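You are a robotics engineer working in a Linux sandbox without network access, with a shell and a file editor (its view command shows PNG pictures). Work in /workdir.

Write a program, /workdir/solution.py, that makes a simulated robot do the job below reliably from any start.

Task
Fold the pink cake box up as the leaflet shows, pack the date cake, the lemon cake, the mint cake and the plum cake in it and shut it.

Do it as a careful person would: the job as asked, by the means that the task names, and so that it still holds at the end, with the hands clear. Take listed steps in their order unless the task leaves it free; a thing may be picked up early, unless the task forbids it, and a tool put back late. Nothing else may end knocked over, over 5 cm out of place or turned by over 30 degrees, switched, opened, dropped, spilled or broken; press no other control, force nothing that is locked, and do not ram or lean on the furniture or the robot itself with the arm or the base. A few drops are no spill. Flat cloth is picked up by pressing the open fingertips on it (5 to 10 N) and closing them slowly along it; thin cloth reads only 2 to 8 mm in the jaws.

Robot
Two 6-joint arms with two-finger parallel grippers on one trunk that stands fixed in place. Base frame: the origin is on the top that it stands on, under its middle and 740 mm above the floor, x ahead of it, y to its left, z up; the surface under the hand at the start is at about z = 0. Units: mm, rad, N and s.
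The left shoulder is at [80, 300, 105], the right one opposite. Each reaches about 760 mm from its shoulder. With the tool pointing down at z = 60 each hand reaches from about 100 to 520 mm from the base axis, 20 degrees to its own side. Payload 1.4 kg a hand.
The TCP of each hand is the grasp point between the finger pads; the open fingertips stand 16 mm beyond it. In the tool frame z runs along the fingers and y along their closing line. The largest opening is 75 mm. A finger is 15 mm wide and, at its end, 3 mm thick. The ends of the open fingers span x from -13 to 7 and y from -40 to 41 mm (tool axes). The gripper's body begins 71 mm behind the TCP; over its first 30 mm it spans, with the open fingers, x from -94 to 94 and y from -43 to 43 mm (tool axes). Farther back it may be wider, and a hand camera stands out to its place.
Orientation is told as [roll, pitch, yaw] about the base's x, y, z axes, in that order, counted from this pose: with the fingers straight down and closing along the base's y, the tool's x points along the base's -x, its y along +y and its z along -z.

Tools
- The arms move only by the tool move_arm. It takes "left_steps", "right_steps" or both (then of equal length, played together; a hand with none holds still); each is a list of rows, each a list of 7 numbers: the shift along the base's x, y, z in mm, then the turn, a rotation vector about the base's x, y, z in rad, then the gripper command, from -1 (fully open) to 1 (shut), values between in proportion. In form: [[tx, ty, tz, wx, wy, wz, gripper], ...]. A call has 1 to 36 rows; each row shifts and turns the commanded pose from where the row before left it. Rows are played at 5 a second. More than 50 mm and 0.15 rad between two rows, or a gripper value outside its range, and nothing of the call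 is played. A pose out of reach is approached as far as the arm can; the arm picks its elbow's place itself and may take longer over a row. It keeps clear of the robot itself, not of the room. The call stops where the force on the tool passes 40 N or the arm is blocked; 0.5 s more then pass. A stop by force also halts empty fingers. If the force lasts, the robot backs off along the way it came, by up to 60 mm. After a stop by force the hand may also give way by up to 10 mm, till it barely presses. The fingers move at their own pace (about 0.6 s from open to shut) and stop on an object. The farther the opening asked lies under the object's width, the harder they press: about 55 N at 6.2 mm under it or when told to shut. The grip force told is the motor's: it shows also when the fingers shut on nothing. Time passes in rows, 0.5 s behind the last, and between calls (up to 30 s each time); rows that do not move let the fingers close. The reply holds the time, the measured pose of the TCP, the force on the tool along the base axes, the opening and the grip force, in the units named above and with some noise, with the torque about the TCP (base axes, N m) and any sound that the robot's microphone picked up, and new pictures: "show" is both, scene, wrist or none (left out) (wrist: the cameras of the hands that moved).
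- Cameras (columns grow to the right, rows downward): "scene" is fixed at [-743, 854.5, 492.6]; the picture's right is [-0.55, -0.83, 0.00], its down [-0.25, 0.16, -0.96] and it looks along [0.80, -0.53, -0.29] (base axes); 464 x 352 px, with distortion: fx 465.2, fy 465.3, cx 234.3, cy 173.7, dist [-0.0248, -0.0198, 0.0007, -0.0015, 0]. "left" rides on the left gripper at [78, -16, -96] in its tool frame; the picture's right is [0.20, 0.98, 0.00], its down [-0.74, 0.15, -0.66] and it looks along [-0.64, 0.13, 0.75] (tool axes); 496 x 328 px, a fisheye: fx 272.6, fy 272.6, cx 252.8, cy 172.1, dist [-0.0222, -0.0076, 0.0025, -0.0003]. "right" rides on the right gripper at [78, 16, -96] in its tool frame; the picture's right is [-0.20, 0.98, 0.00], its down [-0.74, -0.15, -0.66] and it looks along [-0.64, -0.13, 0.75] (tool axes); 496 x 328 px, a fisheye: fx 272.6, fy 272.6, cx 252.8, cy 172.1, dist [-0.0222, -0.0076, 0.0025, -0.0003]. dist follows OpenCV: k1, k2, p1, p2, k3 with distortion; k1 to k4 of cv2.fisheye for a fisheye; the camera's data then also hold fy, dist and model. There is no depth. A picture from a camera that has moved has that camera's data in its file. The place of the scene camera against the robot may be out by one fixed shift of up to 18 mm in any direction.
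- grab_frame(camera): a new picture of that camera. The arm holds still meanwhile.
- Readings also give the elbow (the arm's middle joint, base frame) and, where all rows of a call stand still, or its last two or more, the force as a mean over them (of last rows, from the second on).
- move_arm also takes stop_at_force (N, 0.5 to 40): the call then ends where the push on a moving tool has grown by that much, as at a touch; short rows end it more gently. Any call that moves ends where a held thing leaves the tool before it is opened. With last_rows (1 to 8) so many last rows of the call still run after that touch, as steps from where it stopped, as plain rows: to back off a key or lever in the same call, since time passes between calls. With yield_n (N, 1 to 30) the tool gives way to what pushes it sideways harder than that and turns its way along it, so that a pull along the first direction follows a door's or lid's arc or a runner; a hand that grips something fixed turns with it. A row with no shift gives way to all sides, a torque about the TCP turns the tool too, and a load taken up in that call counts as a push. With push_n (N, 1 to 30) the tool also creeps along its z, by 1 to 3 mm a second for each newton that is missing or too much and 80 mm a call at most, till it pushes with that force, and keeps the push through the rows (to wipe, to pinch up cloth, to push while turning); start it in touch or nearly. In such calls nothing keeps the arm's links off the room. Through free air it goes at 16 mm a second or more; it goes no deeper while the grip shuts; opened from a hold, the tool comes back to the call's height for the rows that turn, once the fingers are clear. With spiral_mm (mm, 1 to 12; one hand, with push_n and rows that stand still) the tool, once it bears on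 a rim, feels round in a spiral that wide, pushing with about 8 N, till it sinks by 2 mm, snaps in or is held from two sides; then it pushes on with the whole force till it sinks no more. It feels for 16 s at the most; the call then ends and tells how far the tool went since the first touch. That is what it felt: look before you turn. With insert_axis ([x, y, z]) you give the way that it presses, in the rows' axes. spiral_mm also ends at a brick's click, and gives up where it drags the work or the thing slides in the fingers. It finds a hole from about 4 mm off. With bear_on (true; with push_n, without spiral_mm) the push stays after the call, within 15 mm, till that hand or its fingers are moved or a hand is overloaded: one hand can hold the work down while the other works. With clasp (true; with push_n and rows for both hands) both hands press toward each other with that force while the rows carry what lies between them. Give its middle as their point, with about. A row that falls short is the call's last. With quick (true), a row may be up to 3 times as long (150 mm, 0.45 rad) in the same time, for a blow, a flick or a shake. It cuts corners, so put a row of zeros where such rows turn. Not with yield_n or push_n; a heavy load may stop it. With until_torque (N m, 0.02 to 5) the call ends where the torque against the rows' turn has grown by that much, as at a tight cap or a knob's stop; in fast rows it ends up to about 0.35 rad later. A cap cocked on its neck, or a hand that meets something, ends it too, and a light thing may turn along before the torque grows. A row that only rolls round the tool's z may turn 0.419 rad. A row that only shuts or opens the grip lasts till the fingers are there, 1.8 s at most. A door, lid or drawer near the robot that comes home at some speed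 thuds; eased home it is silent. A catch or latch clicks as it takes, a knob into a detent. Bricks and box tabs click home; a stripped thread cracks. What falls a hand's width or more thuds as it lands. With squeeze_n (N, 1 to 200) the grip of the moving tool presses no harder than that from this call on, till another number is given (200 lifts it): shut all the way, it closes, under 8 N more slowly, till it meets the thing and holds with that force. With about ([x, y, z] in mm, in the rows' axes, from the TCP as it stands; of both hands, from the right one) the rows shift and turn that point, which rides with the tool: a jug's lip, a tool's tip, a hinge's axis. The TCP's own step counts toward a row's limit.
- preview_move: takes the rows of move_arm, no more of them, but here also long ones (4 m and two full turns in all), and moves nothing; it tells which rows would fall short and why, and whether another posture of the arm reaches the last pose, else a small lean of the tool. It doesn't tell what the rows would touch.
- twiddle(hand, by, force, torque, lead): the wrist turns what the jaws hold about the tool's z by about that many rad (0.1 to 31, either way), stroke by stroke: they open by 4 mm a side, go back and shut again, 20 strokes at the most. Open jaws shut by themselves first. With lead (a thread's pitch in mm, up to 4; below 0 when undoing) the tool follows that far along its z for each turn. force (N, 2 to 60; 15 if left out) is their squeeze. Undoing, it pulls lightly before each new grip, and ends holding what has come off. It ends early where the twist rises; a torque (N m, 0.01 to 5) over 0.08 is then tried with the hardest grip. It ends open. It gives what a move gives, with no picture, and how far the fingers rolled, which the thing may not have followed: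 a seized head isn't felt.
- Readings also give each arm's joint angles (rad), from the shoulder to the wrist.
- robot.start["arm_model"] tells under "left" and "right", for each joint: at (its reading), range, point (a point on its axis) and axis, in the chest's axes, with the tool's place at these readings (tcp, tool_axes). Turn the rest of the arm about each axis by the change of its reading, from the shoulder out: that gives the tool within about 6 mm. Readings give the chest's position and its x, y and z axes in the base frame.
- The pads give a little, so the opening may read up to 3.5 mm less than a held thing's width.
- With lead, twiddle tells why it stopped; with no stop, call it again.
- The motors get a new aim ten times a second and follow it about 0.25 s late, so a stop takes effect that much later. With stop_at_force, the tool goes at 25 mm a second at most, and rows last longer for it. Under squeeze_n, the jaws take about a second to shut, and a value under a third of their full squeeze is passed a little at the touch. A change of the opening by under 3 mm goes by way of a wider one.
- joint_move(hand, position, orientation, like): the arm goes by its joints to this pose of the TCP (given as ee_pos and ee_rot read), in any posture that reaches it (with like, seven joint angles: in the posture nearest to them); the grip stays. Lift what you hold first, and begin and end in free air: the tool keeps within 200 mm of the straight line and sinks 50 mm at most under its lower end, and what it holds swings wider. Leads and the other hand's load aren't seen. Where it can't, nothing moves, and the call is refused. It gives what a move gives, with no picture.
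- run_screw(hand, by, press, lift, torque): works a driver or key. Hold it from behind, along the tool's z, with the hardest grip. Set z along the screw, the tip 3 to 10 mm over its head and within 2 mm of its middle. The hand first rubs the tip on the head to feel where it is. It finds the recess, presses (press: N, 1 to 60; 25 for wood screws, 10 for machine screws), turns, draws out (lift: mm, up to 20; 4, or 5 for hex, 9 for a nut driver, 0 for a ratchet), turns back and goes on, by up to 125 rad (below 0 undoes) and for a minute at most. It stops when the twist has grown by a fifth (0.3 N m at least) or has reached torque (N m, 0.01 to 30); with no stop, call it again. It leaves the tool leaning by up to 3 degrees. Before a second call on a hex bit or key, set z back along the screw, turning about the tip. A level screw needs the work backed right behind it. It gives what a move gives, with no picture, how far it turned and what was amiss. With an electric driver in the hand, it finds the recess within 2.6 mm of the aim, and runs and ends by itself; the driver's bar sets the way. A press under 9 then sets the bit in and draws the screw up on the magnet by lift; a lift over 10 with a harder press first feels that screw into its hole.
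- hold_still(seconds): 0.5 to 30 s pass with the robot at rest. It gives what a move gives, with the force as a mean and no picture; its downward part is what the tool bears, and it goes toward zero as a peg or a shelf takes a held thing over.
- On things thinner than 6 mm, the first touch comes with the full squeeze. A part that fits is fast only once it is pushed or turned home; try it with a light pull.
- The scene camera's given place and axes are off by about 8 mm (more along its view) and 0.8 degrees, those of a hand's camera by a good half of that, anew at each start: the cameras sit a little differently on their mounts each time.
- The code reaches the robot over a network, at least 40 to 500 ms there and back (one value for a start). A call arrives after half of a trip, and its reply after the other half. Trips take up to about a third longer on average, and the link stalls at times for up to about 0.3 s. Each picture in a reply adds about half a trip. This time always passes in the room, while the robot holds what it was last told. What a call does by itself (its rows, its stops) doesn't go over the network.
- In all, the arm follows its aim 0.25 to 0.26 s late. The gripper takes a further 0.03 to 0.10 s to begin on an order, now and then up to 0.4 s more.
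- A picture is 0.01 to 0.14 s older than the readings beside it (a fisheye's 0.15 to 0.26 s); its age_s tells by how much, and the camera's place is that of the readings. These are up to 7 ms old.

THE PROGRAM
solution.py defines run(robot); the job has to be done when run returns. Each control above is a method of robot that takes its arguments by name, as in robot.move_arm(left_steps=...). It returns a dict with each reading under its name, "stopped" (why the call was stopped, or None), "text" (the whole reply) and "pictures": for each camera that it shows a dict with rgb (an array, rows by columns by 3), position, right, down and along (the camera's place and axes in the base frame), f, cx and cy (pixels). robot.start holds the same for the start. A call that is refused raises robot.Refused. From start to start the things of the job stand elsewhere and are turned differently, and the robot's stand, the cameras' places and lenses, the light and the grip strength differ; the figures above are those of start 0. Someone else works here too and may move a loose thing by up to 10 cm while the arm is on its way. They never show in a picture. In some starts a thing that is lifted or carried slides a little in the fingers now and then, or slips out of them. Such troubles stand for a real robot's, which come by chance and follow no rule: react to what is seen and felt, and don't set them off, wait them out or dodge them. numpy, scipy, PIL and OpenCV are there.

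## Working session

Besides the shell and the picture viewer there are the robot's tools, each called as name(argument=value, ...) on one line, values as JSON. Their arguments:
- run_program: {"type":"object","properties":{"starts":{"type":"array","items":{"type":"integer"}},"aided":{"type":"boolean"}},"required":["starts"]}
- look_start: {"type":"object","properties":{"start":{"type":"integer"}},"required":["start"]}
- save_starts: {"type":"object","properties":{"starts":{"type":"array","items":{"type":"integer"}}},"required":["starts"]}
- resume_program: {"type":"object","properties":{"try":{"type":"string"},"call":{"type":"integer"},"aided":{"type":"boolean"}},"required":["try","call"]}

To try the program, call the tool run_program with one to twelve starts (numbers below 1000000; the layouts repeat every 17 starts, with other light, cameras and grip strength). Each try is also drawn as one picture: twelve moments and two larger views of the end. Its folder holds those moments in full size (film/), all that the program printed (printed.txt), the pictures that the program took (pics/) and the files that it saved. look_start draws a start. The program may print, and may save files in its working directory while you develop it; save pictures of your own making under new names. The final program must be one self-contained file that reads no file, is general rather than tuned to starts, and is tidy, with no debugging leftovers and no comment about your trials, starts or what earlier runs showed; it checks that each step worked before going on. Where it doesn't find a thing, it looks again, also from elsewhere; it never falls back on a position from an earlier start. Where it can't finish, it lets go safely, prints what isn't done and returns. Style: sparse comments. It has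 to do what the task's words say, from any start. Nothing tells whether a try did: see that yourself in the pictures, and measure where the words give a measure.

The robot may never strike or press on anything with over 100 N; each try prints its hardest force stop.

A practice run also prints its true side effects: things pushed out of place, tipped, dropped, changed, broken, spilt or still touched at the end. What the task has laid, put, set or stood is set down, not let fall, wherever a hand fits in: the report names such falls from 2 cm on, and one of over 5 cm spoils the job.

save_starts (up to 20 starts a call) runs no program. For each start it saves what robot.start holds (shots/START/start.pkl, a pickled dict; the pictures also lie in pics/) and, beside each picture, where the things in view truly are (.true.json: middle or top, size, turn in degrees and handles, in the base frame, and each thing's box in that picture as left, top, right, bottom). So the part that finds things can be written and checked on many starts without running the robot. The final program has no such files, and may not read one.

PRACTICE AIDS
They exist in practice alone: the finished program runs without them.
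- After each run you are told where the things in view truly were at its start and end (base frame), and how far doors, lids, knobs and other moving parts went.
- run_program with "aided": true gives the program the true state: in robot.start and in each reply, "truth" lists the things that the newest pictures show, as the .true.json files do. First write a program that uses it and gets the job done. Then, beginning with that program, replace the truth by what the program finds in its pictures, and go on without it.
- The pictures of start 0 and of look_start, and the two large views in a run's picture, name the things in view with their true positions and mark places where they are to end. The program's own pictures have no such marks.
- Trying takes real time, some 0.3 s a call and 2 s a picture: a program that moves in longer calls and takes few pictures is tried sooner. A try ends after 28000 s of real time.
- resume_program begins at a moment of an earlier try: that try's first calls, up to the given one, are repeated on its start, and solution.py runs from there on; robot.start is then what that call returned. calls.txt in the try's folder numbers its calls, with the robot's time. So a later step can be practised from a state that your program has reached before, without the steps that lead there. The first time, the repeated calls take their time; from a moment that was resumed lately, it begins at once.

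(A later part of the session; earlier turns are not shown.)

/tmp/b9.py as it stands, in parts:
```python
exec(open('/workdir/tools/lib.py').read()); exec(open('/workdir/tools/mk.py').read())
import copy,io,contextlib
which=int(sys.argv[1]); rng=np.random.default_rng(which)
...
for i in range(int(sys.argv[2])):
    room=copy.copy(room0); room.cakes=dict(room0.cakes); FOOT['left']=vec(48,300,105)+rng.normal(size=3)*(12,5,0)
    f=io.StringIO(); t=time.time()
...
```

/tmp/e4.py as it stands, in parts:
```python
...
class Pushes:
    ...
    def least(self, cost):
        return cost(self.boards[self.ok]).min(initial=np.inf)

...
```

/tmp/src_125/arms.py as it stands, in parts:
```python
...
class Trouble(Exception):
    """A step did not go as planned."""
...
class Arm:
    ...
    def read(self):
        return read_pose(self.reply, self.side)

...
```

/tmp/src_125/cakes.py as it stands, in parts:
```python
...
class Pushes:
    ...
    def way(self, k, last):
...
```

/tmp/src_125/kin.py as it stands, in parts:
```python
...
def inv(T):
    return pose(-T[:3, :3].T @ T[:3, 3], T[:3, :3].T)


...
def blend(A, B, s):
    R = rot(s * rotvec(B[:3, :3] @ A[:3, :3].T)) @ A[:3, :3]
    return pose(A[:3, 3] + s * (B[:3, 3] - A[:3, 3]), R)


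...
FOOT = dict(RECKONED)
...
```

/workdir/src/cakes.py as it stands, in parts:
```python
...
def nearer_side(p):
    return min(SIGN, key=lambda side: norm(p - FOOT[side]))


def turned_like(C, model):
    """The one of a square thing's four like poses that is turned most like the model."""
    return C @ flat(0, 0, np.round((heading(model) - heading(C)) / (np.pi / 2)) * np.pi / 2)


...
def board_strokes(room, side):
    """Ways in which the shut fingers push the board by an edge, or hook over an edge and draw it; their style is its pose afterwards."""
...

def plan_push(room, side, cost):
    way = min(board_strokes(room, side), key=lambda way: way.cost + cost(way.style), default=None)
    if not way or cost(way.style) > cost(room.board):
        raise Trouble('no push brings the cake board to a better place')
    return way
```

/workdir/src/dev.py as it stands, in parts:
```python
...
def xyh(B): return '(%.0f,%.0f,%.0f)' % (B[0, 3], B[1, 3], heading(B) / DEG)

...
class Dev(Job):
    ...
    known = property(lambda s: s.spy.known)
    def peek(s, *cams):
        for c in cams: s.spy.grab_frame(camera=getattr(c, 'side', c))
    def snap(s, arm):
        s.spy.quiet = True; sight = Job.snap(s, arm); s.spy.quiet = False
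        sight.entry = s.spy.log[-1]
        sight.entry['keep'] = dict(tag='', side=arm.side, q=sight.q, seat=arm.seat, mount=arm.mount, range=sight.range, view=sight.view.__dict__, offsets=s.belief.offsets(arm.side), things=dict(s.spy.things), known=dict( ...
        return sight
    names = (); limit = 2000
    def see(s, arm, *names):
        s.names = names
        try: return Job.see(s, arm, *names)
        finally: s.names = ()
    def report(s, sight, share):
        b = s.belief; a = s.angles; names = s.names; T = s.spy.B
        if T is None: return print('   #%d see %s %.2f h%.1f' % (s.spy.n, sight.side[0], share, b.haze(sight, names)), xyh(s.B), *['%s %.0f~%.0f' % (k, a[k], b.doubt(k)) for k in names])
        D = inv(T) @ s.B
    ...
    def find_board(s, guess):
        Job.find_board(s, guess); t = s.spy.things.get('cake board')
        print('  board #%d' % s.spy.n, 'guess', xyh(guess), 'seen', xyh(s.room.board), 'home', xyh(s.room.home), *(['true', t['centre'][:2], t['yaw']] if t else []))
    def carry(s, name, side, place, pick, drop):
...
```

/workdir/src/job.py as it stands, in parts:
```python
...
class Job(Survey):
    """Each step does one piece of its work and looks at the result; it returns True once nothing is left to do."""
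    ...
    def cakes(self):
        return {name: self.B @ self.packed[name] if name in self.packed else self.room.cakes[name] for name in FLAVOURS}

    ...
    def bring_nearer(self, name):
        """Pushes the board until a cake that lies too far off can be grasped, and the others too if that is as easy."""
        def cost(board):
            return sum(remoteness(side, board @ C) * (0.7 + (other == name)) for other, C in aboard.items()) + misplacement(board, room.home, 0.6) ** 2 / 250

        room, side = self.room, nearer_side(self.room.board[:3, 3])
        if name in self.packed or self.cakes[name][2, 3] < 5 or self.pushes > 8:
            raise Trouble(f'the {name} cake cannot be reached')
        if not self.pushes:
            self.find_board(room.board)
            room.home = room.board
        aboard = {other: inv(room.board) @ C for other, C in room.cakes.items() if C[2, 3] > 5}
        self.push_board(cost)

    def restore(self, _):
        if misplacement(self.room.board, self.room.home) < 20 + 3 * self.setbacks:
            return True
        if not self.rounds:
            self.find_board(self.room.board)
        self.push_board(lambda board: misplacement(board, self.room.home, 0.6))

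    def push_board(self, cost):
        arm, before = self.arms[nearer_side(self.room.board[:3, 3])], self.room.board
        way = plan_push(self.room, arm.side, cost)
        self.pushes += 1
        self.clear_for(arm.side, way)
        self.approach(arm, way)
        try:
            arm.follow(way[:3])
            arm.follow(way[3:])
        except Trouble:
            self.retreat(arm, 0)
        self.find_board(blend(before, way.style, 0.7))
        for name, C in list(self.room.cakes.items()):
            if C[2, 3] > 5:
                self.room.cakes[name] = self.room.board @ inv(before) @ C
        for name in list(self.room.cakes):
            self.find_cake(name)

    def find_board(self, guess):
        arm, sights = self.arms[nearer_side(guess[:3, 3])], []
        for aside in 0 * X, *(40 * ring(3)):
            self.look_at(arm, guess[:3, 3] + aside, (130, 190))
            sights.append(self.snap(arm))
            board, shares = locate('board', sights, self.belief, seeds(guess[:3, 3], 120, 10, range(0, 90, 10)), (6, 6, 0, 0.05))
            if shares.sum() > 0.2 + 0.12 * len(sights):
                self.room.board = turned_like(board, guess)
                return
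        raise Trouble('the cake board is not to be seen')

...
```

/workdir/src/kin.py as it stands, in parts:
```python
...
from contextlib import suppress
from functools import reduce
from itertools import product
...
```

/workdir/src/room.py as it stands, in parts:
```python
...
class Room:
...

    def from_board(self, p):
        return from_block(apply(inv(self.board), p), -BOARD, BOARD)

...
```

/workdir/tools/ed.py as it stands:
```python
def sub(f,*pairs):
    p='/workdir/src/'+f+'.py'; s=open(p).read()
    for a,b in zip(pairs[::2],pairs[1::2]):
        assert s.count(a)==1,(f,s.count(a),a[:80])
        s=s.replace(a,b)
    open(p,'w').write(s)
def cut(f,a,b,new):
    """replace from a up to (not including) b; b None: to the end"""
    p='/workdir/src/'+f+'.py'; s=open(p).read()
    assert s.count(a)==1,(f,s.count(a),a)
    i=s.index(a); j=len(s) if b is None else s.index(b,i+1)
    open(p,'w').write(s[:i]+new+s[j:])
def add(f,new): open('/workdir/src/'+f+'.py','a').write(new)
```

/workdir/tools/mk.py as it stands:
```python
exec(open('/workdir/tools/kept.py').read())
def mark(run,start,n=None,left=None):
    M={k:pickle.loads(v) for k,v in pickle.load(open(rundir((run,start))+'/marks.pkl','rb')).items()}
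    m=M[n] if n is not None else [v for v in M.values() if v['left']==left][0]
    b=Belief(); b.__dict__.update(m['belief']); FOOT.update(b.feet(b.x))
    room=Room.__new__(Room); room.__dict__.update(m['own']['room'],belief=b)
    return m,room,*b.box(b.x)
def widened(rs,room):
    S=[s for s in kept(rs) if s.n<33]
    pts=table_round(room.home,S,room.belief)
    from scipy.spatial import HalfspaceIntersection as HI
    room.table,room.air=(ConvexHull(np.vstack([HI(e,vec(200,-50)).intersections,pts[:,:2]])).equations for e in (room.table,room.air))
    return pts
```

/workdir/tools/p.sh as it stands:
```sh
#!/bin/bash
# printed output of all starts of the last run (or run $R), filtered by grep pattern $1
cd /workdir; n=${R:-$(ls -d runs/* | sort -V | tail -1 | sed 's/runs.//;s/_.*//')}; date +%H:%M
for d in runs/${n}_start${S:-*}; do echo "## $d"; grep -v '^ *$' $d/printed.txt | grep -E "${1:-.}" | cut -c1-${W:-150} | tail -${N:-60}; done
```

```bash
cd /workdir; python3 - <<'E'
exec(open('tools/ed.py').read())
cut('cakes','def plan_push(',None,'''def plan_push(room, side, cost):
    """The stroke that, by itself or with one more, brings the board to where it costs least."""
    def price(way):
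        return way.cost + cost(way.style)

    def outlook(way):
        later = copy(room)
        later.move_board(way.style)
        return min(price(way), 8 + 0.15 * price(way) + 0.85 * min(map(price, board_strokes(later, side)), default=np.inf))

    ways, out = list(board_strokes(room, side)), room.board[:3, 3] - FOOT[side]
    if not ways:
        raise Trouble('the cake board cannot be moved')
    return min({*sorted(ways, key=price)[:6], *sorted(ways, key=lambda way: way.style[:3, 3] @ out)[:18:2]}, key=outlook)
''')
sub('kin',"from functools","from copy import copy\nfrom functools")
sub('room',"    def from_board(self, p):","""    def move_board(self, T):
        self.cakes = {name: T @ inv(self.board) @ C if C[2, 3] > 5 else C for name, C in self.cakes.items()}
        self.board = T

    def from_board(self, p):""")
sub('job',"""        self.find_board(blend(before, way.style, 0.7))
        for name, C in list(self.room.cakes.items()):
            if C[2, 3] > 5:
                self.room.cakes[name] = self.room.board @ inv(before) @ C
""","""        self.room.move_board(self.find_board(blend(self.room.board, way.style, 0.8)))
""","arm, before = self.arms[nearer_side(self.room.board[:3, 3])], self.room.board","arm = self.arms[nearer_side(self.room.board[:3, 3])]",
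"""                self.room.board = turned_like(board, guess)
                return
""","""                return turned_like(board, guess)
""","""            self.find_board(room.board)
            room.home = room.board
""","""            room.home = room.board = self.find_board(room.board)
""","""            self.find_board(self.room.board)
        self.push_board""","""            self.room.board = self.find_board(self.room.board)
        self.push_board""","self.pushes > 8","self.pushes > 11")
sub('dev',"Job.find_board(s, guess); t","T = Job.find_board(s, guess); t","xyh(s.room.board), 'home', xyh(s.room.home), *(['true', t['centre'][:2], t['yaw']] if t else []))","xyh(T), *(['true', t['centre'][:2], t['yaw']] if t else [])); return T")
E
sed -i 's/^import copy,io/import io/; s/copy.copy(/copy(/' /tmp/b9.py
export OMP_NUM_THREADS=1; (timeout 200 python3 -u /tmp/b9.py 32 6 > /tmp/o32 2>&1 &  timeout 200 python3 -u /tmp/b9.py 33 5 > /tmp/o33 2>&1; wait); cat /tmp/o32 /tmp/o33 | sed 's/ z \[.*cost/ cost/'; R=124 W=190 tools/p.sh "TROUBLE" | grep -v "no push" | head -50
```

```text
(308,161,10)
(122, 32) [ 69. 301. 105.] ccccppccpo 42
  carry lemon r619 tilt 41 (331,197,10) 3.0
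  carry mint r636 tilt 52 (343,134,10) 3.0
  carry date r681 tilt 52 (498,287,-1) 0.0
  carry date r430 tilt 0 (268,186,10) 3.0
   push (727,226,3) (708,155,4) (709,157,4) at [44. 93.] [-2.5 -4.5 -3.8] 4 cost 89>109 10.7s
   push (709,157,4) (675,239,-2) (678,254,-1) at [ 22. -93.] [-3.1  4.1 -3.8] 6 cost 109>3 11.7s
  carry plum r664 tilt 50 (523,322,2) 0.0
  carry plum r455 tilt 12 (279,123,10) 3.0
   push (678,254,-1) (720,227,5) (707,230,6) at [-93. -22.] [ 4.4 -2.8 -3.8] 3 cost 33>6 15.5s
  ok

(122, 32) [ 32. 297. 105.] ccppcccppo 40
(122, 32) [ 63. 304. 105.] ccccppccpo 40
(122, 32) [ 64. 306. 105.] ccccppccpo 41
(317,131,11)
(122, 33) [ 40. 309. 105.] cpcccpcpppo 58
  carry lemon r648 tilt 46 (339,168,11) 3.0
   push (724,118,38) (676,89,55) (665,87,56) at [93. 66.] [-5.1 -0.7 -3.8] 6 cost 274>105 5.8s
  carry date r625 tilt 41 (276,155,11) 3.0
  carry mint r702 tilt 52 (541,250,-6) 0.0
  carry mint r505 tilt 22 (352,106,11) 3.0
   push (665,87,56) (622,36,74) (617,35,78) at [93. 66.] [-4.6 -2.3 -3.8] 6 cost 145>103 8.0s
  carry plum r676 tilt 52 (289,92,11) 3.0
   push (617,35,78) (638,119,63) (630,99,64) at [-93.  44.] [-0.3  5.2 -3.8] 6 cost 143>69 14.8s
   push (630,99,64) (673,151,42) (674,148,39) at [-93.  66.] [ 1.9  3.5 -2.1] 6 cost 80>31 15.0s
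   push (674,148,39) (721,114,38) (717,110,38) at [-22.  93.] [ 4.3 -2.9 -3.8] 3 cost 27>5 12.5s
  ok

(122, 33) [ 44. 298. 105.] cccpcpccpo 36
(122, 33) [ 43. 296. 105.] cccpcpcppo 53
(122, 33) [ 28. 300. 105.] cpcpcpccppo 51
12:37
## runs/124_start18
## runs/124_start23
  TROUBLE #174 on the left, the arm would meet the robot's body ['fold_ear', 'insist', 'insist', 'follow', 'play']
## runs/124_start24
## runs/124_start25
  TROUBLE #381 the right arm finds no free route ['fold_back', 'begin', 'arrive', 'approach', 'travel']
  TROUBLE #394 the right arm finds no free route ['fold_back', 'begin', 'arrive', 'approach', 'travel']
## runs/124_start26
## runs/124_start28
  TROUBLE #349 on the left, the arm would meet the robot's body ['fold_back', 'insist', 'insist', 'follow', 'play']
  TROUBLE #369 on the left, the arm would meet the robot's body ['fold_back', 'insist', 'insist', 'follow', 'play']
  TROUBLE #383 on the left, the arm would meet the robot's body ['fold_back', 'insist', 'insist', 'follow', 'play']
  TROUBLE #397 the right arm finds no free route ['fold_back', 'begin', 'arrive', 'see', 'see', 'travel']
## runs/124_start29
  TROUBLE #183 the left arm was stopped in row 6 (right hand): the force on the tool passed its limit at  ['fold_front', 'roll_front', 'lock_front', 'insist', 'insist', 'follow', 'play']
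## runs/124_start30
  TROUBLE #98 the right arm finds no free route ['fold_flap', 'pry', 'nudge', 'approach', 'travel']
  TROUBLE #207 the right arm was stopped in row 5 (left hand): the force on the tool passed its limit at  ['fold_front', 'roll_front', 'lock_front', 'insist', 'insist', 'follow', 'play']
## runs/124_start38
  TROUBLE #192 the left arm finds no free route ['fold_ear', 'begin', 'arrive', 'approach', 'travel']
  TROUBLE #349 on the left, the arm would meet the robot's body ['fold_flap', 'pry', 'begin', 'hold', 'follow', 'play']
  TROUBLE #362 on the left, the arm would meet the robot's body ['fold_flap', 'pry', 'begin', 'hold', 'follow', 'play']
## runs/124_start49
## runs/124_start50
  TROUBLE #223 the right arm was stopped in row 1 (left hand): the held thing left the tool; the commande ['fold_front', 'roll_front', 'lock_front', 'insist', 'insist', 'follow', 'play']
## runs/124_start67
  TROUBLE #196 the left arm finds no free route ['fold_front', 'pry', 'begin', 'hold', 'clear_for', 'park', 'travel']
```

```bash
cd /workdir; sed -i 's/limit = 2000/limit = 2200/' src/dev.py; tools/b.sh t1
```

```text
(no output)
```

run_program(starts=[34,36,37,39,41,42,44,45,48,55,66,84], aided=true)

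```text
start 34: the program ran to its end; ended at 2099 s after 643 calls; force stops 0; side effects: none; picture: runs/127_start34/film.png
truly, at the start (base frame, mm): pink cake box middle [216.0, 151.0, 2.0], turned 114.0 degrees; date cake middle [523.0, 265.0, 20.0], turned -136.0 degrees; lemon cake middle [455.0, 206.0, 20.0], turned -140.0 degrees; mint cake middle [513.0, 138.0, 20.0], turned -136.0 degrees; plum cake middle [582.0, 196.0, 20.0], turned -148.0 degrees; pink cake box inner wall middle [366.0, 219.0, 2.0], turned to 0.0 degrees (shut 90.0, open 0.0); cake box leaflet middle [375.0, -181.0, 133.0], turned 167.0 degrees; pink cake box wall top middle [342.0, 208.0, 2.0], turned to -0.0 degrees (shut 90.0, open 0.0); pink cake box right front ear middle [275.0, 294.0, 2.0], turned to -0.0 degrees (shut 90.0, open 0.0); pink cake box front wall middle [317.0, 197.0, 2.0], turned to -0.0 degrees (shut 90.0, open 0.0); cake board middle [518.0, 201.0, 5.0], turned -140.0 degrees; pink cake box left front ear middle [362.0, 102.0, 2.0], turned to -0.0 degrees (shut 90.0, open 0.0); pink cake box right side middle [172.0, 248.0, 2.0], turned to 0.0 degrees (shut 90.0, open 0.0); pink cake box left side middle [259.0, 55.0, 2.0], turned to 0.0 degrees (shut 90.0, open 0.0); pink cake box right back ear middle [72.0, 202.0, 2.0], turned to 0.0 degrees (shut 90.0, open 0.0); pink cake box back wall middle [115.0, 106.0, 2.0], turned to -0.0 degrees (shut 90.0, open 0.0)
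truly, at the end (base frame, mm): pink cake box middle [356.0, 43.0, 2.0], turned 96.0 degrees; pink cake box back wall middle [269.0, 34.0, 26.0], turned to 87.4 degrees (shut 90.0, open 0.0); pink cake box left back ear middle [279.0, -20.0, 26.0], turned to 89.4 degrees (shut 90.0, open 0.0); pink cake box right side middle [348.0, 124.0, 26.0], turned to 89.6 degrees (shut 90.0, open 0.0); pink cake box right lid wing middle [344.0, 120.0, 30.0], turned to 87.8 degrees (shut 90.0, open 0.0); pink cake box right front ear middle [434.0, 104.0, 26.0], turned to 89.6 degrees (shut 90.0, open 0.0); pink cake box lid middle [349.0, 42.0, 49.0], turned to 93.3 degrees (shut 90.0, open 0.0); cake board middle [519.0, 202.0, 5.0], turned -139.0 degrees; pink cake box left lid wing middle [360.0, -33.0, 30.0], turned to 93.0 degrees (shut 90.0, open 0.0); pink cake box left side middle [365.0, -38.0, 26.0], turned to 89.6 degrees (shut 90.0, open 0.0); pink cake box wall top middle [439.0, 52.0, 50.0], turned to 80.6 degrees (shut 90.0, open 0.0); pink cake box lid flap middle [431.0, 51.0, 28.0], turned to 86.4 degrees (shut 90.0, open 0.0); pink cake box inner wall middle [435.0, 52.0, 27.0], turned to 98.5 degrees (shut 90.0, open 0.0); pink cake box front wall middle [443.0, 52.0, 26.0], turned to 89.5 degrees (shut 90.0, open 0.0); pink cake box left front ear middle [445.0, 0.0, 26.0], turned to 89.6 degrees (shut 90.0, open 0.0); cake box leaflet middle [391.0, -196.0, 133.0], turned 168.0 degrees
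truly, parts that move: pink cake box inner wall turns from 90 (shut) to 0 (open) degrees: 0 at the start, -1.1 to 110.3 on the way, 98.5 at the end; pink cake box wall top turns from 90 (shut) to 0 (open) degrees: -0 at the start, -0.7 to 91.5 on the way, 80.6 at the end; pink cake box right front ear turns from 90 (shut) to 0 (open) degrees: -0 at the start, -5.6 to 124.1 on the way, 89.6 at the end; pink cake box front wall turns from 90 (shut) to 0 (open) degrees: -0 at the start, -6.5 to 91.1 on the way, 89.5 at the end; pink cake box left front ear turns from 90 (shut) to 0 (open) degrees: -0 at the start, -1.6 to 125.2 on the way, 89.6 at the end; pink cake box right side turns from 90 (shut) to 0 (open) degrees: 0 at the start, 0 to 137.2 on the way, 89.6 at the end; pink cake box left side turns from 90 (shut) to 0 (open) degrees: 0 at the start, 0 to 135.1 on the way, 89.6 at the end; pink cake box right back ear turns from 90 (shut) to 0 (open) degrees: 0 at the start, -5.5 to 147.1 on the way, 89.4 at the end

start 36: the program ran to its end; ended at 1444 s after 486 calls; force stops 0; side effects: none; picture: runs/127_start36/film.png
truly, at the start (base frame, mm): pink cake box middle [257.0, 213.0, 2.0], turned 95.0 degrees; date cake middle [646.0, 188.0, 20.0], turned -128.0 degrees; pink cake box inside top [255.0, 212.0, 3.0], turned 95.0 degrees; lemon cake middle [587.0, 121.0, 20.0], turned -132.0 degrees; mint cake middle [654.0, 61.0, 20.0], turned -128.0 degrees; plum cake middle [714.0, 129.0, 20.0], turned -140.0 degrees; pink cake box right front ear middle [359.0, 328.0, 2.0], turned to -0.0 degrees (shut 90.0, open 0.0); pink cake box wall top middle [394.0, 226.0, 2.0], turned to -0.0 degrees (shut 90.0, open 0.0); pink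 cake box inner wall middle [421.0, 228.0, 2.0], turned to 0.0 degrees (shut 90.0, open 0.0); pink cake box front wall middle [367.0, 223.0, 2.0], turned to -0.0 degrees (shut 90.0, open 0.0); pink cake box right side middle [247.0, 318.0, 2.0], turned to 0.0 degrees (shut 90.0, open 0.0); cake box leaflet middle [503.0, -147.0, 133.0], turned 176.0 degrees; pink cake box left front ear middle [379.0, 118.0, 2.0], turned to -0.0 degrees (shut 90.0, open 0.0); pink cake box left side middle [267.0, 107.0, 2.0], turned to 0.0 degrees (shut 90.0, open 0.0); pink cake box right back ear middle [137.0, 307.0, 2.0], turned to 0.0 degrees (shut 90.0, open 0.0); pink cake box back wall middle [147.0, 202.0, 2.0], turned to -0.0 degrees (shut 90.0, open 0.0)
truly, at the end (base frame, mm): pink cake box middle [284.0, 295.0, 2.0], turned 174.0 degrees; date cake middle [646.0, 188.0, 20.0], turned -128.0 degrees; pink cake box inside top [284.0, 293.0, 3.0], turned 174.0 degrees; lemon cake middle [318.0, 325.0, 14.0], turned -7.0 degrees; mint cake middle [654.0, 61.0, 20.0], turned -128.0 degrees; plum cake middle [714.0, 129.0, 20.0], turned -140.0 degrees; pink cake box lid flap middle [260.0, 74.0, 171.0], turned to 71.9 degrees (shut 90.0, open 0.0); cake board middle [650.0, 125.0, 5.0], turned -132.0 degrees; pink cake box right lid wing middle [193.0, 137.0, 108.0], turned to 101.5 degrees (shut 90.0, open 0.0); pink cake box lid middle [265.0, 118.0, 93.0], turned to 9.2 degrees (shut 90.0, open 0.0); pink cake box left lid wing middle [342.0, 122.0, 108.0], turned to 92.0 degrees (shut 90.0, open 0.0); pink cake box back wall middle [273.0, 190.0, 17.0], turned to 39.4 degrees (shut 90.0, open 0.0); pink cake box right back ear middle [221.0, 219.0, 26.0], turned to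 93.5 degrees (shut 90.0, open 0.0); pink cake box left side middle [365.0, 286.0, 26.0], turned to 89.6 degrees (shut 90.0, open 0.0); pink cake box right side middle [203.0, 303.0, 26.0], turned to 89.5 degrees (shut 90.0, open 0.0); cake box leaflet middle [505.0, -149.0, 133.0], turned 176.0 degrees
truly, parts that move: pink cake box right front ear turns from 90 (shut) to 0 (open) degrees: -0 at the start, -2 to 125.6 on the way, 89.6 at the end; pink cake box wall top turns from 90 (shut) to 0 (open) degrees: -0 at the start, -0.2 to 95.8 on the way, 88.8 at the end; pink cake box inner wall turns from 90 (shut) to 0 (open) degrees: 0 at the start, 0 to 106 on the way, 90.4 at the end; pink cake box front wall turns from 90 (shut) to 0 (open) degrees: -0 at the start, -7.1 to 90.5 on the way, 89.4 at the end; pink cake box right side turns from 90 (shut) to 0 (open) degrees: 0 at the start, 0 to 135.4 on the way, 89.5 at the end; pink cake box left front ear turns from 90 (shut) to 0 (open) degrees: -0 at the start, -9.9 to 124.8 on the way, 89.6 at the end; pink cake box left side turns from 90 (shut) to 0 (open) degrees: 0 at the start, 0 to 139.3 on the way, 89.6 at the end; pink cake box right back ear turns from 90 (shut) to 0 (open) degrees: 0 at the start, -45.4 to 161.8 on the way, 93.5 at the end

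start 37: the program ran to its end; ended at 1226 s after 446 calls; force stops 0; side effects: none; picture: runs/127_start37/film.png
truly, at the start (base frame, mm): pink cake box middle [346.0, -94.0, 2.0], turned 36.0 degrees; date cake middle [527.0, -320.0, 20.0], turned -72.0 degrees; pink cake box inside top [345.0, -92.0, 3.0], turned 36.0 degrees; lemon cake middle [549.0, -407.0, 20.0], turned -76.0 degrees; mint cake middle [636.0, -386.0, 20.0], turned -72.0 degrees; plum cake middle [615.0, -299.0, 20.0], turned -84.0 degrees; pink cake box right lid wing middle [295.0, 140.0, 2.0], turned to 0.0 degrees (shut 90.0, open 0.0); cake box leaflet middle [310.0, -593.0, 133.0], turned 129.0 degrees; pink cake box right back ear middle [367.0, 57.0, 2.0], turned to 0.0 degrees (shut 90.0, open 0.0); pink cake box lid flap middle [160.0, 163.0, 2.0], turned to 0.0 degrees (shut 90.0, open 0.0); pink cake box lid middle [219.0, 81.0, 2.0], turned to -0.0 degrees (shut 90.0, open 0.0); pink cake box back wall middle [281.0, -4.0, 2.0], turned to -0.0 degrees (shut 90.0, open 0.0); pink cake box right side middle [432.0, -32.0, 2.0], turned to 0.0 degrees (shut 90.0, open 0.0); pink cake box left lid wing middle [140.0, 28.0, 2.0], turned to 0.0 degrees (shut 90.0, open 0.0); pink cake box left back ear middle [196.0, -66.0, 2.0], turned to 0.0 degrees (shut 90.0, open 0.0); pink cake box right front ear middle [497.0, -123.0, 2.0], turned to -0.0 degrees (shut 90.0, open 0.0)
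truly, at the end (base frame, mm): pink cake box middle [314.0, -121.0, 2.0], turned 22.0 degrees; pink cake box inside top [313.0, -119.0, 3.0], turned 22.0 degrees; pink cake box left front ear middle [296.0, -218.0, 25.0], turned to 89.6 degrees (shut 90.0, open 0.0); pink cake box wall top middle [345.0, -199.0, 50.0], turned to 88.7 degrees (shut 90.0, open 0.0); pink cake box front wall middle [346.0, -202.0, 26.0], turned to 89.4 degrees (shut 90.0, open 0.0); pink cake box inner wall middle [343.0, -195.0, 26.0], turned to 90.4 degrees (shut 90.0, open 0.0); pink cake box lid flap middle [342.0, -191.0, 28.0], turned to 86.4 degrees (shut 90.0, open 0.0); pink cake box back wall middle [282.0, -39.0, 26.0], turned to 87.4 degrees (shut 90.0, open 0.0); pink cake box left side middle [238.0, -151.0, 26.0], turned to 90.5 degrees (shut 90.0, open 0.0); pink cake box left lid wing middle [242.0, -145.0, 30.0], turned to 93.6 degrees (shut 90.0, open 0.0); pink cake box lid middle [311.0, -114.0, 49.0], turned to 93.3 degrees (shut 90.0, open 0.0); pink cake box right lid wing middle [384.0, -89.0, 30.0], turned to 89.1 degrees (shut 90.0, open 0.0); pink cake box right side middle [390.0, -91.0, 26.0], turned to 89.3 degrees (shut 90.0, open 0.0); cake box leaflet middle [310.0, -593.0, 133.0], turned 129.0 degrees; cake board middle [582.0, -353.0, 5.0], turned -76.0 degrees
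truly, parts that move: pink cake box right lid wing turns from 90 (shut) to 0 (open) degrees: 0 at the start, 0 to 151.2 on the way, 89.1 at the end; pink cake box right back ear turns from 90 (shut) to 0 (open) degrees: 0 at the start, -2.4 to 162.1 on the way, 89.4 at the end; pink cake box lid flap turns from 90 (shut) to 0 (open) degrees: 0 at the start, 0 to 130.3 on the way, 86.4 at the end; pink cake box lid turns from 90 (shut) to 0 (open) degrees: -0 at the start, -1.1 to 93.3 on the way, 93.3 at the end; pink cake box back wall turns from 90 (shut) to 0 (open) degrees: -0 at the start, -2.1 to 90.7 on the way, 87.4 at the end; pink cake box right side turns from 90 (shut) to 0 (open) degrees: 0 at the start, 0 to 135.6 on the way, 89.3 at the end; pink cake box left lid wing turns from 90 (shut) to 0 (open) degrees: 0 at the start, 0 to 160.6 on the way, 93.6 at the end; pink cake box left back ear turns from 90 (shut) to 0 (open) degrees: 0 at the start, -17.1 to 162.6 on the way, 89.4 at the end

start 39: the program ran to its end; ended at 1502 s after 500 calls; force stops 0; side effects: none; picture: runs/127_start39/film.png
truly, at the start (base frame, mm): pink cake box middle [365.0, 193.0, 2.0], turned 60.0 degrees; date cake middle [601.0, 187.0, 20.0], turned -45.0 degrees; pink cake box inside top [363.0, 194.0, 3.0], turned 60.0 degrees; lemon cake middle [660.0, 119.0, 20.0], turned -49.0 degrees; mint cake middle [728.0, 178.0, 20.0], turned -45.0 degrees; plum cake middle [669.0, 246.0, 20.0], turned -57.0 degrees; pink cake box right side middle [418.0, 285.0, 2.0], turned to 0.0 degrees (shut 90.0, open 0.0); pink cake box right back ear middle [322.0, 340.0, 2.0], turned to 0.0 degrees (shut 90.0, open 0.0); pink cake box back wall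 middle [269.0, 249.0, 2.0], turned to -0.0 degrees (shut 90.0, open 0.0); pink cake box right front ear middle [515.0, 228.0, 2.0], turned to -0.0 degrees (shut 90.0, open 0.0); pink cake box front wall middle [461.0, 138.0, 2.0], turned to -0.0 degrees (shut 90.0, open 0.0); cake box leaflet middle [539.0, -149.0, 133.0], turned 177.0 degrees; pink cake box right lid wing middle [223.0, 386.0, 2.0], turned to 0.0 degrees (shut 90.0, open 0.0); pink cake box wall top middle [484.0, 124.0, 2.0], turned to -0.0 degrees (shut 90.0, open 0.0); pink cake box left side middle [312.0, 102.0, 2.0], turned to -0.0 degrees (shut 90.0, open 0.0); pink cake box lid middle [178.0, 301.0, 2.0], turned to 0.0 degrees (shut 90.0, open 0.0)
truly, at the end (base frame, mm): pink cake box middle [354.0, 168.0, 2.0], turned 129.0 degrees; date cake middle [359.0, 212.0, 14.0], turned -49.0 degrees; pink cake box right front ear middle [386.0, 261.0, 26.0], turned to 89.6 degrees (shut 90.0, open 0.0); pink cake box back wall middle [286.0, 113.0, 26.0], turned to 87.6 degrees (shut 90.0, open 0.0); pink cake box wall top middle [419.0, 220.0, 50.0], turned to 89.0 degrees (shut 90.0, open 0.0); pink cake box right side middle [303.0, 232.0, 26.0], turned to 89.6 degrees (shut 90.0, open 0.0); pink cake box front wall middle [422.0, 222.0, 26.0], turned to 89.4 degrees (shut 90.0, open 0.0); pink cake box inner wall middle [416.0, 218.0, 26.0], turned to 90.2 degrees (shut 90.0, open 0.0); pink cake box right lid wing middle [304.0, 224.0, 29.0], turned to 95.7 degrees (shut 90.0, open 0.0); pink cake box lid flap middle [413.0, 215.0, 26.0], turned to 85.9 degrees (shut 90.0, open 0.0); pink cake box lid middle [349.0, 164.0, 48.0], turned to 93.8 degrees (shut 90.0, open 0.0); pink cake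 box left side middle [405.0, 104.0, 26.0], turned to 89.6 degrees (shut 90.0, open 0.0); cake board middle [665.0, 182.0, 5.0], turned -49.0 degrees; cake box leaflet middle [539.0, -149.0, 133.0], turned 177.0 degrees
truly, parts that move: pink cake box right side turns from 90 (shut) to 0 (open) degrees: 0 at the start, 0 to 135 on the way, 89.6 at the end; pink cake box right back ear turns from 90 (shut) to 0 (open) degrees: 0 at the start, -1.4 to 161.8 on the way, 90.1 at the end; pink cake box back wall turns from 90 (shut) to 0 (open) degrees: -0 at the start, -2.3 to 90.6 on the way, 87.6 at the end; pink cake box right front ear turns from 90 (shut) to 0 (open) degrees: -0 at the start, -1.5 to 124.7 on the way, 89.6 at the end; pink cake box front wall turns from 90 (shut) to 0 (open) degrees: -0 at the start, -3.3 to 90.5 on the way, 89.4 at the end; pink cake box right lid wing turns from 90 (shut) to 0 (open) degrees: 0 at the start, 0 to 161.8 on the way, 95.7 at the end; pink cake box wall top turns from 90 (shut) to 0 (open) degrees: -0 at the start, -0.2 to 98.2 on the way, 89 at the end; pink cake box left side turns from 90 (shut) to 0 (open) degrees: -0 at the start, -0 to 136.1 on the way, 89.6 at the end

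start 41: the program ran to its end; ended at 1994 s after 659 calls; force stops 0; side effects: tea cake on the floor; tea cake on the floor; tea cake on the floor; tea cake on the floor; picture: runs/127_start41/film.png
truly, at the start (base frame, mm): pink cake box middle [223.0, 171.0, 2.0], turned 86.0 degrees; date cake middle [605.0, 178.0, 20.0], turned -116.0 degrees; pink cake box inside top [222.0, 171.0, 3.0], turned 86.0 degrees; lemon cake middle [560.0, 101.0, 20.0], turned -120.0 degrees; mint cake middle [637.0, 55.0, 20.0], turned -116.0 degrees; plum cake middle [683.0, 133.0, 20.0], turned -128.0 degrees; pink cake box right front ear middle [344.0, 268.0, 2.0], turned to -0.0 degrees (shut 90.0, open 0.0); pink cake box inner wall middle [388.0, 158.0, 2.0], turned to 0.0 degrees (shut 90.0, open 0.0); pink cake box wall top middle [361.0, 160.0, 2.0], turned to -0.0 degrees (shut 90.0, open 0.0); pink cake box front wall middle [334.0, 162.0, 2.0], turned to -0.0 degrees (shut 90.0, open 0.0); pink cake box right side middle [232.0, 276.0, 2.0], turned to 0.0 degrees (shut 90.0, open 0.0); pink cake box left front ear middle [327.0, 57.0, 2.0], turned to -0.0 degrees (shut 90.0, open 0.0); cake box leaflet middle [639.0, -145.0, 133.0], turned -179.0 degrees; pink cake box right back ear middle [122.0, 285.0, 2.0], turned to 0.0 degrees (shut 90.0, open 0.0); cake board middle [621.0, 117.0, 5.0], turned -120.0 degrees; pink cake box left side middle [215.0, 66.0, 2.0], turned to 0.0 degrees (shut 90.0, open 0.0)
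truly, at the end (base frame, mm): cake board middle [650.0, 148.0, 5.0], turned -136.0 degrees; cake box leaflet middle [639.0, -145.0, 133.0], turned -179.0 degrees
truly, parts that move: pink cake box right front ear turns from 90 (shut) to 0 (open) degrees: -0 at the start, -25.2 to 125.5 on the way, 89.8 at the end; pink cake box inner wall turns from 90 (shut) to 0 (open) degrees: 0 at the start, -0.9 to 107 on the way, 101.9 at the end; pink cake box wall top turns from 90 (shut) to 0 (open) degrees: -0 at the start, -0.5 to 98.2 on the way, 77 at the end; pink cake box front wall turns from 90 (shut) to 0 (open) degrees: -0 at the start, -2.8 to 90.5 on the way, 89.6 at the end; pink cake box right side turns from 90 (shut) to 0 (open) degrees: 0 at the start, 0 to 145.2 on the way, 88.5 at the end; pink cake box left front ear turns from 90 (shut) to 0 (open) degrees: -0 at the start, -7.8 to 124.6 on the way, 89.9 at the end; pink cake box right back ear turns from 90 (shut) to 0 (open) degrees: 0 at the start, -25.2 to 162.4 on the way, 88.8 at the end; pink cake box left side turns from 90 (shut) to 0 (open) degrees: 0 at the start, 0 to 138.3 on the way, 88.5 at the end

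start 42: the program ran to its end; ended at 1226 s after 443 calls; force stops 0; side effects: none; picture: runs/127_start42/film.png
truly, at the start (base frame, mm): pink cake box middle [260.0, 208.0, 2.0], turned 112.0 degrees; date cake middle [609.0, 244.0, 20.0], turned -133.0 degrees; pink cake box inside top [258.0, 207.0, 3.0], turned 112.0 degrees; lemon cake middle [543.0, 183.0, 20.0], turned -137.0 degrees; mint cake middle [604.0, 117.0, 20.0], turned -133.0 degrees; plum cake middle [670.0, 178.0, 20.0], turned -145.0 degrees; pink cake box inner wall middle [414.0, 269.0, 2.0], turned to 0.0 degrees (shut 90.0, open 0.0); pink cake box wall top middle [389.0, 259.0, 2.0], turned to -0.0 degrees (shut 90.0, open 0.0); pink cake box front wall middle [363.0, 249.0, 2.0], turned to -0.0 degrees (shut 90.0, open 0.0); pink cake box right front ear middle [326.0, 347.0, 2.0], turned to -0.0 degrees (shut 90.0, open 0.0); cake box leaflet middle [506.0, -169.0, 133.0], turned 169.0 degrees; pink cake box left front ear middle [403.0, 151.0, 2.0], turned to -0.0 degrees (shut 90.0, open 0.0); pink cake box right side middle [221.0, 306.0, 2.0], turned to 0.0 degrees (shut 90.0, open 0.0); pink cake box left side middle [299.0, 110.0, 2.0], turned to 0.0 degrees (shut 90.0, open 0.0); cake board middle [606.0, 180.0, 5.0], turned -137.0 degrees; pink cake box back wall middle [157.0, 167.0, 2.0], turned to -0.0 degrees (shut 90.0, open 0.0)
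truly, at the end (base frame, mm): pink cake box middle [361.0, 249.0, 2.0], turned 138.0 degrees; pink cake box inside top [360.0, 247.0, 3.0], turned 138.0 degrees; pink cake box wall top middle [417.0, 311.0, 50.0], turned to 89.0 degrees (shut 90.0, open 0.0); pink cake box right front ear middle [378.0, 346.0, 26.0], turned to 89.6 degrees (shut 90.0, open 0.0); pink cake box front wall middle [419.0, 313.0, 26.0], turned to 89.4 degrees (shut 90.0, open 0.0); pink cake box inner wall middle [414.0, 308.0, 26.0], turned to 90.2 degrees (shut 90.0, open 0.0); pink cake box lid flap middle [411.0, 304.0, 26.0], turned to 85.9 degrees (shut 90.0, open 0.0); pink cake box right lid wing middle [301.0, 296.0, 29.0], turned to 92.4 degrees (shut 90.0, open 0.0); pink cake box lid middle [356.0, 243.0, 48.0], turned to 93.8 degrees (shut 90.0, open 0.0); pink cake box right side middle [300.0, 303.0, 26.0], turned to 89.6 degrees (shut 90.0, open 0.0); pink cake box left lid wing middle [414.0, 195.0, 29.0], turned to 94.5 degrees (shut 90.0, open 0.0); pink cake box left side middle [421.0, 194.0, 26.0], turned to 89.6 degrees (shut 90.0, open 0.0); pink cake box back wall middle [302.0, 183.0, 26.0], turned to 87.5 degrees (shut 90.0, open 0.0); cake board middle [606.0, 180.0, 5.0], turned -137.0 degrees; cake box leaflet middle [506.0, -169.0, 133.0], turned 169.0 degrees
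truly, parts that move: pink cake box inner wall turns from 90 (shut) to 0 (open) degrees: 0 at the start, -0.8 to 109.4 on the way, 90.2 at the end; pink cake box wall top turns from 90 (shut) to 0 (open) degrees: -0 at the start, -0 to 98.1 on the way, 89 at the end; pink cake box front wall turns from 90 (shut) to 0 (open) degrees: -0 at the start, -0 to 90.5 on the way, 89.4 at the end; pink cake box right front ear turns from 90 (shut) to 0 (open) degrees: -0 at the start, -0.5 to 125.1 on the way, 89.6 at the end; pink cake box left front ear turns from 90 (shut) to 0 (open) degrees: -0 at the start, -1.4 to 125.2 on the way, 89.6 at the end; pink cake box right side turns from 90 (shut) to 0 (open) degrees: 0 at the start, 0 to 134.4 on the way, 89.6 at the end; pink cake box left side turns from 90 (shut) to 0 (open) degrees: 0 at the start, 0 to 135 on the way, 89.6 at the end; pink cake box back wall turns from 90 (shut) to 0 (open) degrees: -0 at the start, -2.2 to 90.5 on the way, 87.5 at the end

start 44: the program ran to its end; ended at 1225 s after 442 calls; force stops 0; side effects: cake box is still touched; picture: runs/127_start44/film.png
truly, at the start (base frame, mm): pink cake box middle [259.0, 211.0, 2.0], turned 121.0 degrees; date cake middle [610.0, 227.0, 20.0], turned -121.0 degrees; pink cake box inside top [258.0, 210.0, 3.0], turned 121.0 degrees; lemon cake middle [558.0, 154.0, 20.0], turned -125.0 degrees; mint cake middle [632.0, 102.0, 20.0], turned -121.0 degrees; plum cake middle [684.0, 175.0, 20.0], turned -133.0 degrees; pink cake box inner wall middle [401.0, 295.0, 2.0], turned to 0.0 degrees (shut 90.0, open 0.0); pink cake box wall top middle [378.0, 282.0, 2.0], turned to -0.0 degrees (shut 90.0, open 0.0);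 pink cake box front wall middle [355.0, 268.0, 2.0], turned to -0.0 degrees (shut 90.0, open 0.0); cake box leaflet middle [446.0, -161.0, 133.0], turned 176.0 degrees; pink cake box right front ear middle [302.0, 359.0, 2.0], turned to -0.0 degrees (shut 90.0, open 0.0); pink cake box left front ear middle [410.0, 178.0, 2.0], turned to -0.0 degrees (shut 90.0, open 0.0); pink cake box right side middle [205.0, 302.0, 2.0], turned to 0.0 degrees (shut 90.0, open 0.0); pink cake box left side middle [313.0, 120.0, 2.0], turned to 0.0 degrees (shut 90.0, open 0.0); cake board middle [621.0, 165.0, 5.0], turned -125.0 degrees; pink cake box back wall middle [164.0, 155.0, 2.0], turned to -0.0 degrees (shut 90.0, open 0.0)
truly, at the end (base frame, mm): pink cake box middle [344.0, 240.0, 2.0], turned 112.0 degrees; date cake middle [610.0, 227.0, 20.0], turned -121.0 degrees; pink cake box inside top [343.0, 240.0, 3.0], turned 112.0 degrees; lemon cake middle [558.0, 154.0, 20.0], turned -125.0 degrees; mint cake middle [632.0, 102.0, 20.0], turned -121.0 degrees; plum cake middle [684.0, 175.0, 20.0], turned -133.0 degrees; pink cake box left side middle [377.0, 160.0, 25.0], turned to 79.1 degrees (shut 90.0, open 0.0); pink cake box left back ear middle [290.0, 154.0, 30.0], turned to 91.6 degrees (shut 90.0, open 0.0); pink cake box back wall middle [242.0, 198.0, 2.0], turned to 0.1 degrees (shut 90.0, open 0.0); pink cake box inner wall middle [497.0, 303.0, 2.0], turned to -0.5 degrees (shut 90.0, open 0.0); pink cake box wall top middle [472.0, 292.0, 2.0], turned to -0.5 degrees (shut 90.0, open 0.0); pink cake box right back ear middle [247.0, 264.0, 30.0], turned to 94.7 degrees (shut 90.0, open 0.0); pink cake box right side middle [312.0, 320.0, 25.0],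 turned to 80.0 degrees (shut 90.0, open 0.0); pink cake box left front ear middle [455.0, 221.0, 30.0], turned to 65.9 degrees (shut 90.0, open 0.0); pink cake box front wall middle [447.0, 282.0, 2.0], turned to 0.5 degrees (shut 90.0, open 0.0); pink cake box right front ear middle [410.0, 331.0, 30.0], turned to 65.7 degrees (shut 90.0, open 0.0)
truly, parts that move: pink cake box inner wall turns from 90 (shut) to 0 (open) degrees: 0 at the start, -0.6 to 0.8 on the way, -0.5 at the end; pink cake box wall top turns from 90 (shut) to 0 (open) degrees: -0 at the start, -0.6 to 0.8 on the way, -0.5 at the end; pink cake box front wall turns from 90 (shut) to 0 (open) degrees: -0 at the start, -0 to 0.6 on the way, 0.5 at the end; pink cake box right front ear turns from 90 (shut) to 0 (open) degrees: -0 at the start, -1.7 to 125.2 on the way, 65.7 at the end; pink cake box left front ear turns from 90 (shut) to 0 (open) degrees: -0 at the start, -1 to 125.3 on the way, 65.9 at the end; pink cake box right side turns from 90 (shut) to 0 (open) degrees: 0 at the start, 0 to 135.2 on the way, 80 at the end; pink cake box left side turns from 90 (shut) to 0 (open) degrees: 0 at the start, 0 to 134.7 on the way, 79.1 at the end; pink cake box back wall turns from 90 (shut) to 0 (open) degrees: -0 at the start, -2.6 to 2.9 on the way, 0.1 at the end

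start 45: the program ran to its end; ended at 1280 s after 477 calls; force stops 1, the hardest at 46 N; side effects: none; picture: runs/127_start45/film.png
truly, at the start (base frame, mm): pink cake box middle [267.0, 225.0, 2.0], turned 101.0 degrees; date cake middle [712.0, 123.0, 20.0], turned 78.0 degrees; pink cake box inside top [265.0, 225.0, 3.0], turned 101.0 degrees; lemon cake middle [737.0, 210.0, 20.0], turned 74.0 degrees; mint cake middle [650.0, 235.0, 20.0], turned 78.0 degrees; plum cake middle [625.0, 149.0, 20.0], turned 66.0 degrees; pink cake box wall top middle [402.0, 251.0, 2.0], turned to -0.0 degrees (shut 90.0, open 0.0); pink cake box inner wall middle [429.0, 256.0, 2.0], turned to 0.0 degrees (shut 90.0, open 0.0); pink cake box front wall middle [375.0, 246.0, 2.0], turned to -0.0 degrees (shut 90.0, open 0.0); pink cake box right front ear middle [357.0, 350.0, 2.0], turned to -0.0 degrees (shut 90.0, open 0.0); pink cake box left front ear middle [397.0, 143.0, 2.0], turned to -0.0 degrees (shut 90.0, open 0.0); pink cake box right side middle [247.0, 329.0, 2.0], turned to 0.0 degrees (shut 90.0, open 0.0); cake box leaflet middle [533.0, -152.0, 133.0], turned -170.0 degrees; pink cake box left side middle [286.0, 122.0, 2.0], turned to 0.0 degrees (shut 90.0, open 0.0); pink cake box back wall middle [158.0, 205.0, 2.0], turned to -0.0 degrees (shut 90.0, open 0.0); pink cake box right back ear middle [139.0, 308.0, 2.0], turned to 0.0 degrees (shut 90.0, open 0.0)
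truly, at the end (base frame, mm): pink cake box middle [436.0, 51.0, 2.0], turned 107.0 degrees; pink cake box back wall middle [352.0, 25.0, 26.0], turned to 87.5 degrees (shut 90.0, open 0.0); pink cake box right back ear middle [340.0, 79.0, 26.0], turned to 89.9 degrees (shut 90.0, open 0.0); pink cake box right side middle [411.0, 129.0, 26.0], turned to 89.6 degrees (shut 90.0, open 0.0); pink cake box right lid wing middle [410.0, 121.0, 30.0], turned to 99.4 degrees (shut 90.0, open 0.0); pink cake box lid middle [429.0, 49.0, 48.0], turned to 93.2 degrees (shut 90.0, open 0.0); pink cake box wall top middle [515.0, 76.0, 50.0], turned to 90.1 degrees (shut 90.0, open 0.0); pink cake box left side middle [460.0, -27.0, 26.0], turned to 89.6 degrees (shut 90.0, open 0.0); pink cake box lid flap middle [508.0, 74.0, 28.0], turned to 86.5 degrees (shut 90.0, open 0.0); pink cake box inner wall middle [512.0, 75.0, 26.0], turned to 89.1 degrees (shut 90.0, open 0.0); pink cake box front wall middle [519.0, 77.0, 26.0], turned to 89.4 degrees (shut 90.0, open 0.0); cake box leaflet middle [532.0, -156.0, 133.0], turned -169.0 degrees; cake board middle [681.0, 179.0, 5.0], turned 74.0 degrees
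truly, parts that move: pink cake box wall top turns from 90 (shut) to 0 (open) degrees: -0 at the start, -0 to 98.3 on the way, 90.1 at the end; pink cake box inner wall turns from 90 (shut) to 0 (open) degrees: 0 at the start, -1 to 106.7 on the way, 89.1 at the end; pink cake box front wall turns from 90 (shut) to 0 (open) degrees: -0 at the start, -2.9 to 90.5 on the way, 89.4 at the end; pink cake box right front ear turns from 90 (shut) to 0 (open) degrees: -0 at the start, -5.3 to 124.2 on the way, 89.6 at the end; pink cake box left front ear turns from 90 (shut) to 0 (open) degrees: -0 at the start, -0.5 to 124.7 on the way, 89.6 at the end; pink cake box right side turns from 90 (shut) to 0 (open) degrees: 0 at the start, 0 to 137.1 on the way, 89.6 at the end; pink cake box left side turns from 90 (shut) to 0 (open) degrees: 0 at the start, 0 to 134.4 on the way, 89.6 at the end; pink cake box back wall turns from 90 (shut) to 0 (open) degrees: -0 at the start, -7 to 90.5 on the way, 87.5 at the end

start 48: the program ran to its end; ended at 1082 s after 414 calls; force stops 0; side effects: none; picture: runs/127_start48/film.png
truly, at the start (base frame, mm): pink cake box middle [296.0, 135.0, 2.0], turned 127.0 degrees; date cake middle [734.0, 243.0, 20.0], turned 161.0 degrees; pink cake box inside top [294.0, 134.0, 3.0], turned 127.0 degrees; lemon cake middle [651.0, 278.0, 20.0], turned 157.0 degrees; mint cake middle [616.0, 195.0, 20.0], turned 161.0 degrees; plum cake middle [699.0, 160.0, 20.0], turned 149.0 degrees; pink cake box inner wall middle [428.0, 234.0, 2.0], turned to 0.0 degrees (shut 90.0, open 0.0); pink cake box right front ear middle [322.0, 287.0, 2.0], turned to -0.0 degrees (shut 90.0, open 0.0); pink cake box wall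 top middle [406.0, 218.0, 2.0], turned to -0.0 degrees (shut 90.0, open 0.0); pink cake box front wall middle [384.0, 202.0, 2.0], turned to -0.0 degrees (shut 90.0, open 0.0); pink cake box right side middle [232.0, 220.0, 2.0], turned to 0.0 degrees (shut 90.0, open 0.0); pink cake box left front ear middle [449.0, 118.0, 2.0], turned to -0.0 degrees (shut 90.0, open 0.0); cake box leaflet middle [608.0, -163.0, 133.0], turned -170.0 degrees; pink cake box left side middle [359.0, 51.0, 2.0], turned to 0.0 degrees (shut 90.0, open 0.0); cake board middle [675.0, 219.0, 5.0], turned 157.0 degrees; pink cake box right back ear middle [144.0, 153.0, 2.0], turned to 0.0 degrees (shut 90.0, open 0.0)
truly, at the end (base frame, mm): pink cake box middle [393.0, 156.0, 2.0], turned 134.0 degrees; pink cake box back wall middle [330.0, 95.0, 26.0], turned to 88.3 degrees (shut 90.0, open 0.0); pink cake box wall top middle [453.0, 213.0, 50.0], turned to 89.3 degrees (shut 90.0, open 0.0); pink cake box right side middle [336.0, 214.0, 26.0], turned to 89.5 degrees (shut 90.0, open 0.0); pink cake box front wall middle [455.0, 216.0, 26.0], turned to 89.4 degrees (shut 90.0, open 0.0); pink cake box inner wall middle [450.0, 211.0, 26.0], turned to 89.9 degrees (shut 90.0, open 0.0); pink cake box right lid wing middle [337.0, 207.0, 28.0], turned to 94.2 degrees (shut 90.0, open 0.0); pink cake box lid middle [388.0, 151.0, 46.0], turned to 94.0 degrees (shut 90.0, open 0.0); pink cake box left side middle [449.0, 97.0, 26.0], turned to 89.5 degrees (shut 90.0, open 0.0); cake board middle [675.0, 219.0, 5.0], turned 157.0 degrees; cake box leaflet middle [601.0, -152.0, 133.0], turned -173.0 degrees
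truly, parts that move: pink cake box inner wall turns from 90 (shut) to 0 (open) degrees: 0 at the start, 0 to 105.3 on the way, 89.9 at the end; pink cake box right front ear turns from 90 (shut) to 0 (open) degrees: -0 at the start, -2.4 to 125 on the way, 89.6 at the end; pink cake box wall top turns from 90 (shut) to 0 (open) degrees: -0 at the start, -0 to 98.1 on the way, 89.3 at the end; pink cake box front wall turns from 90 (shut) to 0 (open) degrees: -0 at the start, -4.9 to 91.1 on the way, 89.4 at the end; pink cake box right side turns from 90 (shut) to 0 (open) degrees: 0 at the start, 0 to 135.6 on the way, 89.5 at the end; pink cake box left front ear turns from 90 (shut) to 0 (open) degrees: -0 at the start, -0.2 to 124.6 on the way, 89.6 at the end; pink cake box left side turns from 90 (shut) to 0 (open) degrees: 0 at the start, 0 to 134.3 on the way, 89.5 at the end; pink cake box right back ear turns from 90 (shut) to 0 (open) degrees: 0 at the start, -2.4 to 162.7 on the way, 89.5 at the end

start 55: the program ran to its end; ended at 1752 s after 661 calls; force stops 2, the hardest at 41 N; side effects: none; picture: runs/127_start55/film.png
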